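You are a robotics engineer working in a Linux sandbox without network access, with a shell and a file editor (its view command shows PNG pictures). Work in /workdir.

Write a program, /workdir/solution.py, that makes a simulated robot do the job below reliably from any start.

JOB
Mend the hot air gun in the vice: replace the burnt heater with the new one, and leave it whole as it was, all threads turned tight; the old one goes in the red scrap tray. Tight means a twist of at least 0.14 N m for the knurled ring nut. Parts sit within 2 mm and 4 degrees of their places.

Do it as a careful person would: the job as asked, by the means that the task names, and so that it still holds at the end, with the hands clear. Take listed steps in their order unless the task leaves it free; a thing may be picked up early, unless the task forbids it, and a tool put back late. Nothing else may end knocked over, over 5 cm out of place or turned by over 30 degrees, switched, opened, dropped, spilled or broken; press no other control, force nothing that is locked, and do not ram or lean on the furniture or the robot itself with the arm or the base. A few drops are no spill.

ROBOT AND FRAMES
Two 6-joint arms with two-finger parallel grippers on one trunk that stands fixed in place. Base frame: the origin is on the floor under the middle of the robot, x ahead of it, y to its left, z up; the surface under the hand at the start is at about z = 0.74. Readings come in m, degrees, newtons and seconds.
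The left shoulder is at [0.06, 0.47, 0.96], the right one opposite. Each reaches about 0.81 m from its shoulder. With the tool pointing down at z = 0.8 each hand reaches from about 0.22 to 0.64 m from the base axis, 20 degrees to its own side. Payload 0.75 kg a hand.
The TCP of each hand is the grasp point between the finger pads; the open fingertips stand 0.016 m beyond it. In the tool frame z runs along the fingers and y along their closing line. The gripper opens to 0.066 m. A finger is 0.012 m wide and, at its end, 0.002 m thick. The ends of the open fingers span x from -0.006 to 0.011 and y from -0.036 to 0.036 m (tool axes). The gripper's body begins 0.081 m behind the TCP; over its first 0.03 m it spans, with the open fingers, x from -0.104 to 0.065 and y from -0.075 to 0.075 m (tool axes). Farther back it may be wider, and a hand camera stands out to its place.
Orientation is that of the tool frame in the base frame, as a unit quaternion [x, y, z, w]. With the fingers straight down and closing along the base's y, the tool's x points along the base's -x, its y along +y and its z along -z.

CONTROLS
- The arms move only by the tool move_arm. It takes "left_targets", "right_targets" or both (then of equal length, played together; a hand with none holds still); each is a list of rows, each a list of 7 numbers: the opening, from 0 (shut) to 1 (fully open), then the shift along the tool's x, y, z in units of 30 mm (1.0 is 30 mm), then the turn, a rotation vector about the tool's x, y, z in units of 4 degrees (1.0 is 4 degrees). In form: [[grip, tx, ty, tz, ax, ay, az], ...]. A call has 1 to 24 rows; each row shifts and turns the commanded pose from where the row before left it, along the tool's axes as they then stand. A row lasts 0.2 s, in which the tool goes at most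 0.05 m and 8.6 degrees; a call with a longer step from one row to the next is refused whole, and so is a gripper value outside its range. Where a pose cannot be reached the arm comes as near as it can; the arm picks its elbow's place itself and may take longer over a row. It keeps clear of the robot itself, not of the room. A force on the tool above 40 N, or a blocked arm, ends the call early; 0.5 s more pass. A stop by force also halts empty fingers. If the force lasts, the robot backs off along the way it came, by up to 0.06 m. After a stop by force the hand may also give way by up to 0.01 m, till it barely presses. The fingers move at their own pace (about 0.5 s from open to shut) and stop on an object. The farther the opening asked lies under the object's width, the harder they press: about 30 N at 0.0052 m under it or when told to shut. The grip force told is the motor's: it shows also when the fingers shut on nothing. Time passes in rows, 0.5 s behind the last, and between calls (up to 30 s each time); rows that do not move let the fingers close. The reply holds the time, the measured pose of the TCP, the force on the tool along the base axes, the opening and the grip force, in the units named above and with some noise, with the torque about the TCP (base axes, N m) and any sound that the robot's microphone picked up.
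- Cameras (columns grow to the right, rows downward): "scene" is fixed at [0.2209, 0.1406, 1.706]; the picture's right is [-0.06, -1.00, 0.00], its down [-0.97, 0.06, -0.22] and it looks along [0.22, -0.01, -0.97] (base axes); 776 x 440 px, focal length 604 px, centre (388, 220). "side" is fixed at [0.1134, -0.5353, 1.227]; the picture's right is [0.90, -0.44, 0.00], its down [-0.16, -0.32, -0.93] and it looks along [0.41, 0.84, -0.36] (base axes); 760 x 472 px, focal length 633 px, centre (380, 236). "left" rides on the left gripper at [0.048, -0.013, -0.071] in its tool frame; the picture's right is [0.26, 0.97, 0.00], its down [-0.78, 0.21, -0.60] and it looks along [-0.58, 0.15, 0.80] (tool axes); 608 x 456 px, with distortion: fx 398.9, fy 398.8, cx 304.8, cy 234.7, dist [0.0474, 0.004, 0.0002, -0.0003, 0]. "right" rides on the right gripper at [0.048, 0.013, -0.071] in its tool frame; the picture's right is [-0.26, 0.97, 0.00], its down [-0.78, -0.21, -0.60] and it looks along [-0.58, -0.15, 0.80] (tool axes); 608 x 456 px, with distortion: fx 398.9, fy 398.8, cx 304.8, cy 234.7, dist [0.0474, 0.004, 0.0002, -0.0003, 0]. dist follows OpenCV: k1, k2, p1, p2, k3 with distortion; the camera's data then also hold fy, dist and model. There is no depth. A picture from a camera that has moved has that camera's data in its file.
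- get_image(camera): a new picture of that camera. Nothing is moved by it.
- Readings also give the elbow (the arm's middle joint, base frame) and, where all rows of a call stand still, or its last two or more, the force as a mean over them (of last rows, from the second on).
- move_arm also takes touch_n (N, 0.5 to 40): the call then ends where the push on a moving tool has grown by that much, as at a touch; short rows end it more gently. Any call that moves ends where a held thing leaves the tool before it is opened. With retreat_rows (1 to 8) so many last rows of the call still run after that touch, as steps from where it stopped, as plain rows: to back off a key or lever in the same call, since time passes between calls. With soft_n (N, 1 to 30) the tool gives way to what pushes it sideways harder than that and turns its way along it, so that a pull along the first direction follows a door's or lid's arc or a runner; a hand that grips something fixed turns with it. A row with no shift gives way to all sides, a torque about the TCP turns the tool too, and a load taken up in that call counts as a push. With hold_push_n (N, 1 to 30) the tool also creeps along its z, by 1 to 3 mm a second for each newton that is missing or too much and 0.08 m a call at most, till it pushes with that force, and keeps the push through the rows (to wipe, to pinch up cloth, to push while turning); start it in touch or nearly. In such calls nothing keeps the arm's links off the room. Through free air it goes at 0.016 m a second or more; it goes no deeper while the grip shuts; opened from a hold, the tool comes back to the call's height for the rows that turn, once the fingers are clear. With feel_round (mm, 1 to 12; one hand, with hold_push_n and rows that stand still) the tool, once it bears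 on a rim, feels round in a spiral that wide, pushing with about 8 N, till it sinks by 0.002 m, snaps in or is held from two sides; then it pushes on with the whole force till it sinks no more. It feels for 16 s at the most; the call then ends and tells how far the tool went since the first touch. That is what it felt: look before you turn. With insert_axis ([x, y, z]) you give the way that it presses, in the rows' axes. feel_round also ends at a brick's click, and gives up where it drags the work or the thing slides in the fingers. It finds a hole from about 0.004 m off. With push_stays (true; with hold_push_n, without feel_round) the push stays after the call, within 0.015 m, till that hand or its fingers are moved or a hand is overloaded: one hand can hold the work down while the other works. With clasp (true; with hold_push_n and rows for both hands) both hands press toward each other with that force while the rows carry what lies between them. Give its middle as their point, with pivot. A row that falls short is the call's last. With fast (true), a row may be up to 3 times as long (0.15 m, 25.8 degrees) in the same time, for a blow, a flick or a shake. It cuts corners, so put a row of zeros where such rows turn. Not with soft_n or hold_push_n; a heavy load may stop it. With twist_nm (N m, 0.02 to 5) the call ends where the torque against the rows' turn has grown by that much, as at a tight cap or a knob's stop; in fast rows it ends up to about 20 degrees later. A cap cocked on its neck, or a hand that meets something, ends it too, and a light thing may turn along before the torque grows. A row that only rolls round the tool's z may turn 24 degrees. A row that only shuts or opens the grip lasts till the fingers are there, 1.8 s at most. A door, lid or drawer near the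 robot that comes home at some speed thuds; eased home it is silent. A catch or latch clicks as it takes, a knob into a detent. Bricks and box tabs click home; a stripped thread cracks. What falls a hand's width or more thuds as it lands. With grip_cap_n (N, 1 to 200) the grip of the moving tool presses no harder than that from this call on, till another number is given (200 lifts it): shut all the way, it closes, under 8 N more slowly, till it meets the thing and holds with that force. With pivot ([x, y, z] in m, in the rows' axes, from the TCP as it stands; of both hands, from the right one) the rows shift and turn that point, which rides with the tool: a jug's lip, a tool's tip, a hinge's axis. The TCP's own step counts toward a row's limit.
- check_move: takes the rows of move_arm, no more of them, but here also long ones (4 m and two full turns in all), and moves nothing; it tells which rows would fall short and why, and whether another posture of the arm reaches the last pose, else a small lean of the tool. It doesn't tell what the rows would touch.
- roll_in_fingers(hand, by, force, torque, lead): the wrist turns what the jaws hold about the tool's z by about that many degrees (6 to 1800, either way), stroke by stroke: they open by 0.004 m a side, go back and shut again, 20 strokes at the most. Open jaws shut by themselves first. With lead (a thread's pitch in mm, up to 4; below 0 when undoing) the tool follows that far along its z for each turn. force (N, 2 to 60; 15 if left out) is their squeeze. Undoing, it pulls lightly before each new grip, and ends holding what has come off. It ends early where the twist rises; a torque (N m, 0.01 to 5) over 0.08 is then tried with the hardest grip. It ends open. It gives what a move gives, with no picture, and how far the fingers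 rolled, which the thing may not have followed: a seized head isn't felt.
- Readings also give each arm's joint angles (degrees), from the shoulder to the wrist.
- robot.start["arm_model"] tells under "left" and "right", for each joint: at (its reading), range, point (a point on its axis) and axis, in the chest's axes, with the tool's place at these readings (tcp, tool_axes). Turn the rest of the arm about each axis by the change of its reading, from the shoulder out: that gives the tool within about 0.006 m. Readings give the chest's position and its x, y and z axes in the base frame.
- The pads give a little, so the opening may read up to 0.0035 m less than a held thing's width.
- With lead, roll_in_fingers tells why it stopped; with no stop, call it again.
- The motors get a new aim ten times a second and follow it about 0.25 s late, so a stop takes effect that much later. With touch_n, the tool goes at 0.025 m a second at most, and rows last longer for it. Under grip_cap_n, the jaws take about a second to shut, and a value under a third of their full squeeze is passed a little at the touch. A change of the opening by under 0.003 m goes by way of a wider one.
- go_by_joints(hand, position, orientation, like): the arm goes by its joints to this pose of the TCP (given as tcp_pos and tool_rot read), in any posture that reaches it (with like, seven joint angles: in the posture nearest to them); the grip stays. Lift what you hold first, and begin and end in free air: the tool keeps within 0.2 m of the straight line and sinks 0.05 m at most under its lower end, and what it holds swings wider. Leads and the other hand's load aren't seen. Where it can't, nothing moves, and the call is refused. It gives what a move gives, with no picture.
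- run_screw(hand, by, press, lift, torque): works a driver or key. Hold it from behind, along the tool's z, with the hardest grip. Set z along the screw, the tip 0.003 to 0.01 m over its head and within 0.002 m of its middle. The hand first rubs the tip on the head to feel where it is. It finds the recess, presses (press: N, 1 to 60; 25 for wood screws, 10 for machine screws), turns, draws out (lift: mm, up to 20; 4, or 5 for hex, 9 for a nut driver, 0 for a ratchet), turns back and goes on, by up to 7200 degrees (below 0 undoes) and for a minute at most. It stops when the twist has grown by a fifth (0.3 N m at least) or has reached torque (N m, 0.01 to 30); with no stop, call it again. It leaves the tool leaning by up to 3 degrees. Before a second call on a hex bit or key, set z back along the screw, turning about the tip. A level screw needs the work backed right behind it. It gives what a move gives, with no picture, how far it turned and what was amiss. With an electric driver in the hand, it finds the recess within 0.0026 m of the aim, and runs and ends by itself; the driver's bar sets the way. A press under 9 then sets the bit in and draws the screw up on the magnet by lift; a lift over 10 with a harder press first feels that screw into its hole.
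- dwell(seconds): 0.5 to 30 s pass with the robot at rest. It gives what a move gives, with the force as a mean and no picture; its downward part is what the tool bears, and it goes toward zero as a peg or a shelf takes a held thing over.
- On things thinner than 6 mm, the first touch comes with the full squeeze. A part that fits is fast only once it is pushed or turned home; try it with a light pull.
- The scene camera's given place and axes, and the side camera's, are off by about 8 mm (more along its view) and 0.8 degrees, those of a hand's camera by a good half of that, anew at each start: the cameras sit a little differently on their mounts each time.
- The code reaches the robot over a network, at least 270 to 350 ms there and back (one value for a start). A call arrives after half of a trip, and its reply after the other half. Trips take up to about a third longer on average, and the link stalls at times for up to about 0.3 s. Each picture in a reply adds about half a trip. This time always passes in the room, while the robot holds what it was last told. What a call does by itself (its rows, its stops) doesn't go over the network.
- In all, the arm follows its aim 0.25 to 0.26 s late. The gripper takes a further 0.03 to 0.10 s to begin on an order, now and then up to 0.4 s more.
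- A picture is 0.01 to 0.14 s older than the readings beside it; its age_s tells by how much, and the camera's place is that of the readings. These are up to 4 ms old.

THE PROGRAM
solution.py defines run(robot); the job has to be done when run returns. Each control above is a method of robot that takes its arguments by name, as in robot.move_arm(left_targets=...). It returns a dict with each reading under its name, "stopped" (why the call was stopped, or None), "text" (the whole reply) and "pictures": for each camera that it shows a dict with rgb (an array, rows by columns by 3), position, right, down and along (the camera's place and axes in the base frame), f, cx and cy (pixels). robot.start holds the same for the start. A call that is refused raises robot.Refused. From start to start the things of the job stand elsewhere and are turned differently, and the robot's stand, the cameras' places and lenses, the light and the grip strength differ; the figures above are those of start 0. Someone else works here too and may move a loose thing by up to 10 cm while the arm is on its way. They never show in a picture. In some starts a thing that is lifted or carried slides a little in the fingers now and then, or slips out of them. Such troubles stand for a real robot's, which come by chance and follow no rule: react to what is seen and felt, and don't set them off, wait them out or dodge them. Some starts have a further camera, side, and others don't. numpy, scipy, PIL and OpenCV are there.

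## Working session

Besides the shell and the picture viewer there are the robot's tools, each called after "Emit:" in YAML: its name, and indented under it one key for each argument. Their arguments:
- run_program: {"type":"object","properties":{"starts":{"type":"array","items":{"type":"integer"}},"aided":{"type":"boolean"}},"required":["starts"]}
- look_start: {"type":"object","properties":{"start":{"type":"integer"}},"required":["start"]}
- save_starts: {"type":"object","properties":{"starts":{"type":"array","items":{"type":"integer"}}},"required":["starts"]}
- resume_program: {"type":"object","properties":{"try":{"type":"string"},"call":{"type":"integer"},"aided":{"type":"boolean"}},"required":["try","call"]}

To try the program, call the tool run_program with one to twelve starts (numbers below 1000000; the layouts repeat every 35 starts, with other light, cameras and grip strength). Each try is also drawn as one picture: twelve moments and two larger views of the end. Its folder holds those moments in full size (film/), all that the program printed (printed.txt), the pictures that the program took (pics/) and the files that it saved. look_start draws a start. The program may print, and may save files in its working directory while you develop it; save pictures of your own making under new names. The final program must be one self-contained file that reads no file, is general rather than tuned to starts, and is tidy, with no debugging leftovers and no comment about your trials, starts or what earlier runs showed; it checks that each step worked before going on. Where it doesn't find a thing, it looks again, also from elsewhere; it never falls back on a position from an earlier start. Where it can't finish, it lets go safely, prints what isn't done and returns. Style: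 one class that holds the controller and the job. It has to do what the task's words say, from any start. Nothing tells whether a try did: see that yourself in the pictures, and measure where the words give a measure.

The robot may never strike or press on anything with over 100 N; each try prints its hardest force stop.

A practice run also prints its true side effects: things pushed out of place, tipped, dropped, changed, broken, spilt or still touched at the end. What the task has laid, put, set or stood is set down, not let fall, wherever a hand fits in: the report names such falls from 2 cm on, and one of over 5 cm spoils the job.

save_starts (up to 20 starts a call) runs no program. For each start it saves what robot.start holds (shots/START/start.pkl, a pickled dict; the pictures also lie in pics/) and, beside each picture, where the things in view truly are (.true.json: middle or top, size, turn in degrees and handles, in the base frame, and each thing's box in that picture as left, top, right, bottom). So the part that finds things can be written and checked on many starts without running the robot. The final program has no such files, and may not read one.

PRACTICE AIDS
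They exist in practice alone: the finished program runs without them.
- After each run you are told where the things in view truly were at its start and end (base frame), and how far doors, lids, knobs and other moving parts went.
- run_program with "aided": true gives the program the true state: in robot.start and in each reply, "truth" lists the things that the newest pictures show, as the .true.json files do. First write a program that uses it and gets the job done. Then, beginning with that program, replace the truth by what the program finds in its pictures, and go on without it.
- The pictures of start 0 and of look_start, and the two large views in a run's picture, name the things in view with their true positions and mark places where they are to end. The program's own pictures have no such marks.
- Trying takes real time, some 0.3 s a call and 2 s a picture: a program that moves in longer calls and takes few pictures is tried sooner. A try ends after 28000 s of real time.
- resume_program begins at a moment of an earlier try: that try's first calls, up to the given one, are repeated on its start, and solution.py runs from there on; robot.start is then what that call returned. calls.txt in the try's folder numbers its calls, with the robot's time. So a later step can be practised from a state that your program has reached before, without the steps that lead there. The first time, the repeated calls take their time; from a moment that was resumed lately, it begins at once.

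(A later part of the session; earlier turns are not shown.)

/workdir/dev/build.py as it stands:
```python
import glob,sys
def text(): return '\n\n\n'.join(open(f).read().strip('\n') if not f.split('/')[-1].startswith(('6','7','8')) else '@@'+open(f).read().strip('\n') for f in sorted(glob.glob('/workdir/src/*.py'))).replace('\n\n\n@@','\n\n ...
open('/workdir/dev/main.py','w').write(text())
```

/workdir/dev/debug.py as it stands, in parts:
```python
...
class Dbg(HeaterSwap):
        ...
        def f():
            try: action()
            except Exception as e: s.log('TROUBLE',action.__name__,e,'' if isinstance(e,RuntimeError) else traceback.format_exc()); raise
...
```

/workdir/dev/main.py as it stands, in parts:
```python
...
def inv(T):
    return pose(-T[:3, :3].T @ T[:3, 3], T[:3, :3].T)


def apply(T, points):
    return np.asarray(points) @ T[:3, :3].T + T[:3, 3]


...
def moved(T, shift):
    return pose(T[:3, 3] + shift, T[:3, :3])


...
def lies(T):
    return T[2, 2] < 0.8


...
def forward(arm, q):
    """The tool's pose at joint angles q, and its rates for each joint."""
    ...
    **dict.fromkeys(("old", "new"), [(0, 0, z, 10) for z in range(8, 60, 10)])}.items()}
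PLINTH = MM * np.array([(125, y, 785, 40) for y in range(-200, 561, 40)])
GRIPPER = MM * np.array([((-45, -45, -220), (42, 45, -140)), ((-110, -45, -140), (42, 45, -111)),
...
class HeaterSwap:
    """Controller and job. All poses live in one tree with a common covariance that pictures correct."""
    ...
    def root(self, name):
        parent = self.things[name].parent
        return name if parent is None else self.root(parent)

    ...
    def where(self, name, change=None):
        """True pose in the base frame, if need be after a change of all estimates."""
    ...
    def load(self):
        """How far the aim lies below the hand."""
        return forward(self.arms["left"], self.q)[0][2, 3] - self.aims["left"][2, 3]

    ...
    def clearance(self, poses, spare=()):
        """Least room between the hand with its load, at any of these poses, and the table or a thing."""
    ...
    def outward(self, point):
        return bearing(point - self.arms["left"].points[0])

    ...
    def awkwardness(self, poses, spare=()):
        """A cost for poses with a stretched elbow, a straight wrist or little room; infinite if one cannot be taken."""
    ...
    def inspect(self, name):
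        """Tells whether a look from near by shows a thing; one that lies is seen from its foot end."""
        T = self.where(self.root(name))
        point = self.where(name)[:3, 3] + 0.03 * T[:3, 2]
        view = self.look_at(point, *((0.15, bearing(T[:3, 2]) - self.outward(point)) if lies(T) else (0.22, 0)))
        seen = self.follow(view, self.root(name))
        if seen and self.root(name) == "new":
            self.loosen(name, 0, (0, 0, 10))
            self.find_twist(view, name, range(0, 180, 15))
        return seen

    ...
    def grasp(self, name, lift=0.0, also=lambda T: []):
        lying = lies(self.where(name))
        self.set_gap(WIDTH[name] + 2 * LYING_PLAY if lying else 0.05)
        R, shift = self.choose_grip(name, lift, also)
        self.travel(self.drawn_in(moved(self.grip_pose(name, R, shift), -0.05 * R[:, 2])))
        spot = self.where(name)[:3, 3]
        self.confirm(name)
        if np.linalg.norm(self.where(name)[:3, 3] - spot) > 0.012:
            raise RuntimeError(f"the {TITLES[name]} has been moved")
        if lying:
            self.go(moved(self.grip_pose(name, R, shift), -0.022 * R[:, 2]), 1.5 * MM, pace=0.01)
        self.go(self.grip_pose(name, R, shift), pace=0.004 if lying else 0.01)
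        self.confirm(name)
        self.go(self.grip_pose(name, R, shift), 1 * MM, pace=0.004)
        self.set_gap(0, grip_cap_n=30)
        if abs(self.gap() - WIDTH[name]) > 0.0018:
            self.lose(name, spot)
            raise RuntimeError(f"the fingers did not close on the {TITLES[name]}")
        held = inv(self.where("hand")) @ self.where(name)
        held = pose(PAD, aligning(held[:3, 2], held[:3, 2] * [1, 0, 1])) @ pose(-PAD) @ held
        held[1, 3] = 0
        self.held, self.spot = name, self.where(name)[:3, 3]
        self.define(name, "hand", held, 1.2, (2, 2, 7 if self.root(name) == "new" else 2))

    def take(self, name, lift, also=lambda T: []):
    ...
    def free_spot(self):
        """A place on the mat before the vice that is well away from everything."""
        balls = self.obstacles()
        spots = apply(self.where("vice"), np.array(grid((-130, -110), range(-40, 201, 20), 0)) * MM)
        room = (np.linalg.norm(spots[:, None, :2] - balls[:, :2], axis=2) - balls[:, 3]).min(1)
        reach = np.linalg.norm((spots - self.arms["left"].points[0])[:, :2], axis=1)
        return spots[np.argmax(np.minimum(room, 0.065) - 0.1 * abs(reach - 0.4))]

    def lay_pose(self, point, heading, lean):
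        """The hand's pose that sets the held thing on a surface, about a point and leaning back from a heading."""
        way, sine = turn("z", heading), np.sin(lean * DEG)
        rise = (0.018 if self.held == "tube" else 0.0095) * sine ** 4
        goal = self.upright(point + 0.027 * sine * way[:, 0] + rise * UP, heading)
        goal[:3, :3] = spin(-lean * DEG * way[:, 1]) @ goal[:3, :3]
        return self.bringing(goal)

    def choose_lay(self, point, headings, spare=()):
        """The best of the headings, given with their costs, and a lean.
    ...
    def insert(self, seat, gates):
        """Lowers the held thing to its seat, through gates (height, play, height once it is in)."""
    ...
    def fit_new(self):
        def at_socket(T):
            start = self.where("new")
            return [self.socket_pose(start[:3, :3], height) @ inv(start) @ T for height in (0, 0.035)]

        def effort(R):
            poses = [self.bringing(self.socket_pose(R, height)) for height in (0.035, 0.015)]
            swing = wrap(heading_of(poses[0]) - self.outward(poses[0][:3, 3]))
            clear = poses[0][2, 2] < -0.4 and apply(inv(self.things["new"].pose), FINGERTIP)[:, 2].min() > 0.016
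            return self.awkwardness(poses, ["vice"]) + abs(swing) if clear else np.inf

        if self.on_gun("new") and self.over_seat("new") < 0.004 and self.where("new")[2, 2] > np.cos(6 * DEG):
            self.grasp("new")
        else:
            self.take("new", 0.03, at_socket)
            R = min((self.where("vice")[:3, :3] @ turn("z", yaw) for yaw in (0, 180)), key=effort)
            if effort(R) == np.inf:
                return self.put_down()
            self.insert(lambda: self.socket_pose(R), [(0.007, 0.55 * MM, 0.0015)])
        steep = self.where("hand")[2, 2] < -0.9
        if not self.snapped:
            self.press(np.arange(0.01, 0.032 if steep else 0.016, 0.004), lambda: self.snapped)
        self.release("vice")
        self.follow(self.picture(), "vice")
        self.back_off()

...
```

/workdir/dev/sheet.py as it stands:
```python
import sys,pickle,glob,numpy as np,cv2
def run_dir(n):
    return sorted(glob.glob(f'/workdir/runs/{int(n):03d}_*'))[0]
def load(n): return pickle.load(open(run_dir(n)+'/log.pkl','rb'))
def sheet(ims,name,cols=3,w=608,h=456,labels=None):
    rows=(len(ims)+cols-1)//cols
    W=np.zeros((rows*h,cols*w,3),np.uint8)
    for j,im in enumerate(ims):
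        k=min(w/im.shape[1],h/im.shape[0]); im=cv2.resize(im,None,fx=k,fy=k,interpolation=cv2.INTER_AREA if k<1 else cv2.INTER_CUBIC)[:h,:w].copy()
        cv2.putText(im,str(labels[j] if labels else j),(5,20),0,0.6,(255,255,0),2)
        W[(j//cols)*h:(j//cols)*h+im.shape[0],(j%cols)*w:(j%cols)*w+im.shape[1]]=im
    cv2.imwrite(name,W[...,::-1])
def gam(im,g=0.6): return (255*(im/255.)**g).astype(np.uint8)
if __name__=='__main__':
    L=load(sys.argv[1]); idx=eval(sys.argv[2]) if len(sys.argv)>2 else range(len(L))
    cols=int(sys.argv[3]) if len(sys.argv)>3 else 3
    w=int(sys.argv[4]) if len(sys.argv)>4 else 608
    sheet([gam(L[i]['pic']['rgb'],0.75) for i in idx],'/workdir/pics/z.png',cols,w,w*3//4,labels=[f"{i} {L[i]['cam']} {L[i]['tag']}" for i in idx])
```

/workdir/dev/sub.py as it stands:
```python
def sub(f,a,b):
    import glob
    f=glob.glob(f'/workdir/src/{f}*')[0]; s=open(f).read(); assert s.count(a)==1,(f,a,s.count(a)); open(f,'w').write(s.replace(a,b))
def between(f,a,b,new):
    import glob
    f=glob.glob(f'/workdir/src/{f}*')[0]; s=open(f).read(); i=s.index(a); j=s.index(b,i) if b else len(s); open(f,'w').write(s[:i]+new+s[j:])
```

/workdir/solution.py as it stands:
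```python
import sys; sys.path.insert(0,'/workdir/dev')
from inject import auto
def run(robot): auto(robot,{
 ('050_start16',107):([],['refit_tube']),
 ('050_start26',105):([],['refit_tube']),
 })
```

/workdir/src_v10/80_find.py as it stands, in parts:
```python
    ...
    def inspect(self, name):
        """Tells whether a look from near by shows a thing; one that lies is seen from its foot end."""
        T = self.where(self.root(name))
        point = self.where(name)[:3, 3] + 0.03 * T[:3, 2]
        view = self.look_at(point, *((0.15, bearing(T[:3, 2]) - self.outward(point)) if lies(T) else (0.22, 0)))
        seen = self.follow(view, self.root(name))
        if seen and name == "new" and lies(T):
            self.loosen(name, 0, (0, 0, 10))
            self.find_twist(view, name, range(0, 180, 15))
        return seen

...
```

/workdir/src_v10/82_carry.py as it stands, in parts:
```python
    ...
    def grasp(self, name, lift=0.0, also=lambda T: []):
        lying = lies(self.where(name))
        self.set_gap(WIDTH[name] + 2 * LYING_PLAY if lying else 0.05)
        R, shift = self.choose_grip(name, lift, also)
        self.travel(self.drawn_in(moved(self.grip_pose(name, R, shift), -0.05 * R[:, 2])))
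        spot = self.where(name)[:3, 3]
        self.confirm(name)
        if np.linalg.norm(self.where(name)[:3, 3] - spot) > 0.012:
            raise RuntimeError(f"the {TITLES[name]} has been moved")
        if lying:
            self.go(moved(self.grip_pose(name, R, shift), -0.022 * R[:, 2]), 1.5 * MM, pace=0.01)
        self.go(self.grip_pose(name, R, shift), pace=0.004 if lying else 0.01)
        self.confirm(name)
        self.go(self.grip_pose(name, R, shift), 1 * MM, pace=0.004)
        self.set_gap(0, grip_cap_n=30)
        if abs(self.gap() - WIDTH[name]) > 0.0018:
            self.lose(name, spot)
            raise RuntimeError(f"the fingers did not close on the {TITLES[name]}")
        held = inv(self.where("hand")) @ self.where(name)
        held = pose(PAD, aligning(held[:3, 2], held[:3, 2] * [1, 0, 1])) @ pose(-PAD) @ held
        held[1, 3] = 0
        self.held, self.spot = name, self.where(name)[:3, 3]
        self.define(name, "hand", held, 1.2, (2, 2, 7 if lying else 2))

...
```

Emit:
resume_program:
  try: "050_start16"
  call: 107
  aided: true

```text
start 16: the program ran to its end; ended at 1265 s after 525 calls; force stops 0; side effects: hg heater is still touched; picture: runs/051_start16/film.png
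truly, at the start (base frame, m): steel heater tube middle [0.455, 0.105, 0.891], turned -90.0 degrees; new heater middle [0.357, -0.054, 0.782], turned -122.0 degrees; knurled ring nut middle [0.455, 0.105, 0.85], turned -90.0 degrees; scrap top [0.465, 0.275, 0.744], turned -87.0 degrees; heater stand middle [0.357, -0.054, 0.753], turned -122.0 degrees; earpiece middle [0.373, -0.163, 0.754], turned -95.0 degrees; wide camera middle [0.433, -0.163, 0.755], turned -98.0 degrees; main camera middle [0.373, -0.225, 0.755], turned -84.0 degrees; main board middle [0.433, -0.221, 0.754], turned -87.0 degrees; main board cover middle [0.505, -0.195, 0.752], turned -93.0 degrees; small parts board middle [0.445, -0.225, 0.746], turned -90.0 degrees; red scrap tray middle [0.465, 0.275, 0.754], turned -87.0 degrees; front camera middle [0.373, -0.283, 0.754], turned -86.0 degrees; copper shield can middle [0.433, -0.283, 0.752], turned -94.0 degrees; vibration motor middle [0.505, -0.275, 0.754], turned -90.0 degrees
truly, at the end (base frame, m): steel heater tube middle [0.326, 0.164, 0.783], turned -96.0 degrees; new heater middle [0.455, 0.104, 0.879], turned -162.0 degrees; knurled ring nut middle [0.326, 0.165, 0.747], turned 95.0 degrees; burnt heater middle [0.461, 0.278, 0.753], turned -177.0 degrees; scrap top [0.465, 0.275, 0.744], turned -87.0 degrees; red scrap tray middle [0.465, 0.275, 0.754], turned -87.0 degrees; heater stand middle [0.357, -0.054, 0.753], turned -122.0 degrees; hot air gun leaflet middle [0.755, 0.07, 0.873], turned -72.0 degrees; wide camera middle [0.433, -0.163, 0.755], turned -98.0 degrees; earpiece middle [0.373, -0.163, 0.754], turned -95.0 degrees; front camera middle [0.373, -0.283, 0.754], turned -86.0 degrees; main board cover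 middle [0.505, -0.195, 0.752], turned -93.0 degrees; main camera middle [0.373, -0.225, 0.755], turned -84.0 degrees; copper shield can middle [0.433, -0.283, 0.752], turned -94.0 degrees; main board middle [0.433, -0.221, 0.754], turned -87.0 degrees; small parts board middle [0.445, -0.225, 0.746], turned -90.0 degrees
Trouble: the arm does not reach that far.
 "/workdir/dev/inject.py", line 29, in picture
    if s.n>s.__dict__.setdefault('n0',s.n)+520 and not s.__dict__.get('cut'): s.cut=1; raise SystemExit('too long')
                                                                                       ^^^^^^^^^^^^^^^^^^^^^^^^^^^^
SystemExit: too long
```

Emit:
resume_program:
  try: "050_start26"
  call: 105
  aided: true

```text
start 26: the program ran to its end; ended at 351 s after 44 calls; force stops 0; side effects: none; picture: runs/052_start26/film.png
truly, at the start (base frame, m): steel heater tube middle [0.505, 0.155, 0.891], turned -90.0 degrees; new heater middle [0.439, 0.015, 0.782], turned -123.0 degrees; knurled ring nut middle [0.505, 0.155, 0.85], turned -90.0 degrees; scrap top [0.515, 0.325, 0.744], turned -87.0 degrees; heater stand middle [0.439, 0.015, 0.753], turned -123.0 degrees; earpiece middle [0.423, -0.113, 0.754], turned -95.0 degrees; main camera middle [0.423, -0.175, 0.755], turned -84.0 degrees; wide camera middle [0.483, -0.113, 0.755], turned -98.0 degrees; main board middle [0.483, -0.171, 0.754], turned -87.0 degrees; front camera middle [0.423, -0.233, 0.754], turned -86.0 degrees; small parts board middle [0.495, -0.175, 0.746], turned -90.0 degrees; main board cover middle [0.555, -0.145, 0.752], turned -93.0 degrees; copper shield can middle [0.483, -0.233, 0.752], turned -94.0 degrees; vibration motor middle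 [0.555, -0.225, 0.754], turned -90.0 degrees; red scrap tray middle [0.515, 0.325, 0.754], turned -87.0 degrees
truly, at the end (base frame, m): steel heater tube middle [0.375, 0.215, 0.783], turned -93.0 degrees; new heater middle [0.505, 0.155, 0.871], turned -90.0 degrees; knurled ring nut middle [0.375, 0.215, 0.747], turned 105.0 degrees; burnt heater middle [0.505, 0.325, 0.753], turned -176.0 degrees; scrap top [0.515, 0.325, 0.744], turned -87.0 degrees; red scrap tray middle [0.515, 0.325, 0.754], turned -87.0 degrees; front camera middle [0.423, -0.233, 0.754], turned -86.0 degrees; main camera middle [0.423, -0.175, 0.755], turned -84.0 degrees; copper shield can middle [0.483, -0.233, 0.752], turned -94.0 degrees; empty phone frame middle [0.515, -0.4, 0.754], turned -90.0 degrees; main board middle [0.483, -0.171, 0.754], turned -87.0 degrees; earpiece middle [0.423, -0.113, 0.754], turned -95.0 degrees; small parts board middle [0.495, -0.175, 0.746], turned -90.0 degrees; vibration motor middle [0.555, -0.225, 0.754], turned -90.0 degrees; wide camera middle [0.483, -0.113, 0.755], turned -98.0 degrees
Done.
```

```bash
cd /workdir; grep -E "=====|TROUBLE|!!|search|grip|see " runs/051_start16/log.txt | sed 's/  */ /g' | cut -c1-190 | head -30; grep -E " go " runs/051_start16/log.txt | sed 's/  */ /g' | cut -c1-100 | head -16
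```

```text
107 ===== find_lost t 251.1
110 search new True [409.9 34.7 739.9] new[-3.3 0.7 -0.1]y14 t0.4/0
112 see OK 0.69 n214 s1 new:0.70 D[0.3 0.3 -0.3 -1.4 1.3 2.4][-0.1 -0.3 -0.4] new[-3.4 0.7 0.1]y-57 t0.5/0 
112 ===== fit_new t 260.9
114 see OK 0.69 n210 s0 new:0.70 D[0.3 0.3 -0.3 -1.4 1.4 2.4][-0.1 -0.3 -0.4] new[-3.3 0.7 0.2]y61 t0.5/0 
122 grip 0.0159 33.2
365 !! None ["left hand out of reach, approached as far as the arm can: row 8 (row 8: the arm would meet the robot's body; short by 0.004 m and 0.0 degrees)"]
366 !! None ["left hand out of reach, approached as far as the arm can: row 1 (row 1: the arm would meet the robot's body; short by 0.005 m and 0.0 degrees)"]
367 !! None ["left hand out of reach, approached as far as the arm can: row 1 (row 1: the arm would meet the robot's body; short by 0.007 m and 0.0 degrees)"]
368 !! None ["left hand out of reach, approached as far as the arm can: row 1 (row 1: the arm would meet the robot's body; short by 0.01 m and 0.0 degrees)"]
369 !! None ["left hand out of reach, approached as far as the arm can: row 1 (row 1: the arm would meet the robot's body; short by 0.013 m and 0.0 degrees)"]
370 !! None ["left hand out of reach, approached as far as the arm can: row 1 (row 1: the arm would meet the robot's body; short by 0.015 m and 0.0 degrees)"]
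371 !! None ["left hand out of reach, approached as far as the arm can: row 1 (row 1: the arm would meet the robot's body; short by 0.018 m and 0.0 degrees)"]
372 !! None ["left hand out of reach, approached as far as the arm can: row 1 (row 1: the arm would meet the robot's body; short by 0.021 m and 0.0 degrees)"]
372 TROUBLE fit_new the arm does not reach that far 
373 ===== fit_new t 768.0
109 go [296.4 56.5 966.3] h-55 t0 err [-1.8 0.3 -0.5] 0.2 3s F [-4.8 7.2 -2.7]
111 go [352.5 63.3 887.6] h-51 t0 err [0.1 -2.0 -1.8] 0.2 5s F [3.2 -4.7 1.4]
113 go [352.5 63.3 887.8] h-51 t0 err [-0.7 0.3 -0.4] 0.1 4s F [-1.5 1.8 0.2]
116 go [403.9 34.1 843.6] h9 t8 err [0.4 -1.0 -0.1] 0.3 4s F [2.5 -3.4 1.1]
118 go [411.2 35.0 794.2] h9 t8 err [1.2 -1.1 1.9] 0.3 4s F [2.0 -2.9 1.8]
121 go [411.2 35.0 794.1] h9 t8 err [0.2 0.1 0.8] 0.1 7s F [-6.1 9.1 0.6]
123 go [411.5 34.7 825.2] h9 t8 err [-0.3 0.4 -0.2] 0.2 4s F [-1.1 0.9 0.8]
125 go [410.5 34.8 925.9] h9 t8 err [-0.2 0.1 -1.9] 0.3 4s F [-5.0 7.1 -2.3]
126 go [452.3 105.6 925.9] h-39 t8 err [-1.3 1.0 -0.3] 0.3 4s F [-8.7 7.2 -1.9]
128 go [452.5 105.6 910.9] h-38 t8 err [-0.7 0.4 -1.2] 0.3 4s F [1.6 -1.8 0.4]
360 go [452.4 105.3 940.3] h-49 t10 err [-1.5 -1.0 0.5] 0.2 4s F [-2.4 2.0 0.7]
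362 go [320.8 245.7 940.9] h2 t60 err [-1.9 -0.4 0.3] 0.3 7s F [-1.0 2.9 -1.2]
363 go [320.8 245.7 809.2] h2 t60 err [1.7 -3.2 1.6] 0.4 3s F [-0.8 -1.6 2.2]
373 go [323.5 241.7 832.5] h2 t60 err [1.0 -0.7 3.1] 0.3 3s F [-0.9 0.4 1.2]
375 go [323.8 241.1 925.5] h2 t60 err [-0.5 -2.3 2.9] 0.2 5s F [1.0 -0.7 -1.1]
376 go [452.3 105.8 925.5] h-38 t10 err [-0.1 -1.6 -0.5] 0.3 6s F [-4.5 4.6 -1.5]
```

```bash
cd /workdir; cat > /tmp/e5.py <<'E'
import sys; sys.path.insert(0,'/workdir/dev')
from sub import *
sub('30','(125, y, 785, 40)','(140, y, 800, 40)')
sub('80','''        if seen and self.root(name) == "new":''','''        if seen and name == "new" and lies(T):''')
sub('82','''7 if self.root(name) == "new" else 2''','''7 if lying else 2''')
sub('83','''            self.take("new", 0.03, at_socket)
''','''            # A heater that stands loose hides its tab, so it is laid down to see how that is turned.
            hidden_tab = self.root("new") == "new" and not lies(self.where("new"))
            self.take("new", 0.03, at_socket)
''')
sub('83','''            if effort(R) == np.inf:''','''            if hidden_tab or effort(R) == np.inf:''')
E
python3 /tmp/e5.py; python3 dev/build.py; cat > /tmp/pl.py <<'E'
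import sys,os; sys.path.insert(0,'/workdir/dev')
os.environ['OMP_NUM_THREADS']=os.environ['OPENBLAS_NUM_THREADS']='1'
from off import *
import main
from multiprocessing import Pool
def one(d):
    mv,dr,arm=pickle.load(open(d+'/moves.pkl','rb'))
    J=HeaterSwap.__new__(HeaterSwap); J.__dict__.update(pickle.load(open(sorted(glob.glob(d+'/ck_*.pkl'),key=lambda f:int(f.split('_')[-1][:-4]))[-1],'rb')))
    J.obstacles=lambda spare=():main.PLINTH; J.held=None; best=(1,)
    for n,q0,q1,q2,held,pace in dr:
        T=forward(arm,q1+J.offsets)[0]; r=J.clearance([moved(T,(0,0,0))]) 
        c=apply(inv(T),main.PLINTH[:,:3])[:,None]; b=main.GRIPPER
        r=(np.linalg.norm(c-np.clip(c,b[:,0],b[:,1]),axis=2)-.04).min()
        if r<best[0]: best=(r,n,T[:3,3]*1000,np.degrees(np.arccos(-T[2,2])))
    return d.split('/')[-1],best
ds=sorted(glob.glob('/workdir/runs/04[23]_*'))+[f'/workdir/runs/{r}' for r in('046_start10','050_start12','050_start19','050_start33','050_start2','046_start8','046_start17')]
for d,b in sorted(Pool(2).map(one,ds),key=lambda x:x[1][0])[:8]: print(d,round(b[0]*1000),b[1:])
J=HeaterSwap.__new__(HeaterSwap); J.__dict__.update(pickle.load(open('/workdir/runs/051_start16/ck_373.pkl','rb')))
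spot=J.free_spot(); w=J.choose_lay(spot,{J.outward(spot)+s:0 for s in range(-160,161,20)}); T=J.lay_pose(spot,*w); print(spot*1000,w,T[:3,3]*1000,J.clearance([T])*1000,J.awkwardness([T]))
E
time python3 /tmp/pl.py
```

```text
042_start4009 40 (63, array([273.3, 130.8, 787.6]), np.float64(0.7800633069762964))
050_start19 40 (151, array([273.8, 127.4, 789.2]), np.float64(0.3900244105885152))
042_start4008 40 (68, array([279.2, 133.6, 785.3]), np.float64(0.9714149454039421))
050_start33 42 (67, array([273.4, 126.9, 789.8]), np.float64(0.7990018398905928))
043_start327167 51 (64, array([300.1, 167.3, 784.6]), np.float64(0.1771497559519064))
042_start4002 51 (133, array([296.5, 143.7, 788.7]), np.float64(0.053374206620833066))
050_start12 52 (155, array([296.6, 144. , 788.7]), np.float64(0.5087240671083791))
046_start10 52 (151, array([300.3, 148.1, 788.2]), np.float64(0.20121380080007442))
[341.  246.3 740. ] (np.float64(-78.51791358889622), 45) [337.2 264.5 781.7] 21.412943023291 0.0
real	0m0.993s
user	0m0.921s
sys	0m0.086s
```

```bash
cd /workdir; cp -r src src_v11; cp dev/main.py solution.py; python3 -m py_compile solution.py; awk 'length>120{print FNR}' solution.py; python3 - <<'E'
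import ast,re
s=open('/workdir/solution.py').read(); t=ast.parse(s)
names=[n.name for n in ast.walk(t) if isinstance(n,(ast.FunctionDef,ast.ClassDef))]+[x.id for n in t.body if isinstance(n,ast.Assign) for tt in n.targets for x in ast.walk(tt) if isinstance(x,ast.Name)]
print('unused',[n for n in names if len(re.findall(r'\b'+n+r'\b',s))<2])
for f in ast.walk(t):
    if isinstance(f,ast.FunctionDef):
        st={n.id for n in ast.walk(f) if isinstance(n,ast.Name) and isinstance(n.ctx,ast.Store)}; ld={n.id for n in ast.walk(f) if isinstance(n,ast.Name) and isinstance(n.ctx,ast.Load)}
        if st-ld-{'_'}: print(f.name,st-ld)
print(len(s.split('\n')), re.findall(r'open\(|truth|pickle|print\(.*',s))
E
head -22 solution.py
```

```text
unused ['__init__']
1623 ['print(f"Trouble: {trouble}.")', 'print(f"Not done: {\', \'.join(left)}." if action else "Done.")']
"""Replaces the heater of a hot air gun that stands in a vice, with the left hand and its camera."""
import re
from itertools import product
from types import SimpleNamespace as Record

import cv2
import numpy as np
from scipy.spatial.transform import Rotation

MM, DEG = 1e-3, np.pi / 180
TABLE = 0.74
UP = np.array([0.0, 0.0, 1.0])


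# ---------------------------------------------------------------- poses

def pose(position=(0, 0, 0), rotation=None):
    T = np.eye(4)
    T[:3, 3] = position
    if rotation is not None:
        T[:3, :3] = rotation
    return T
```

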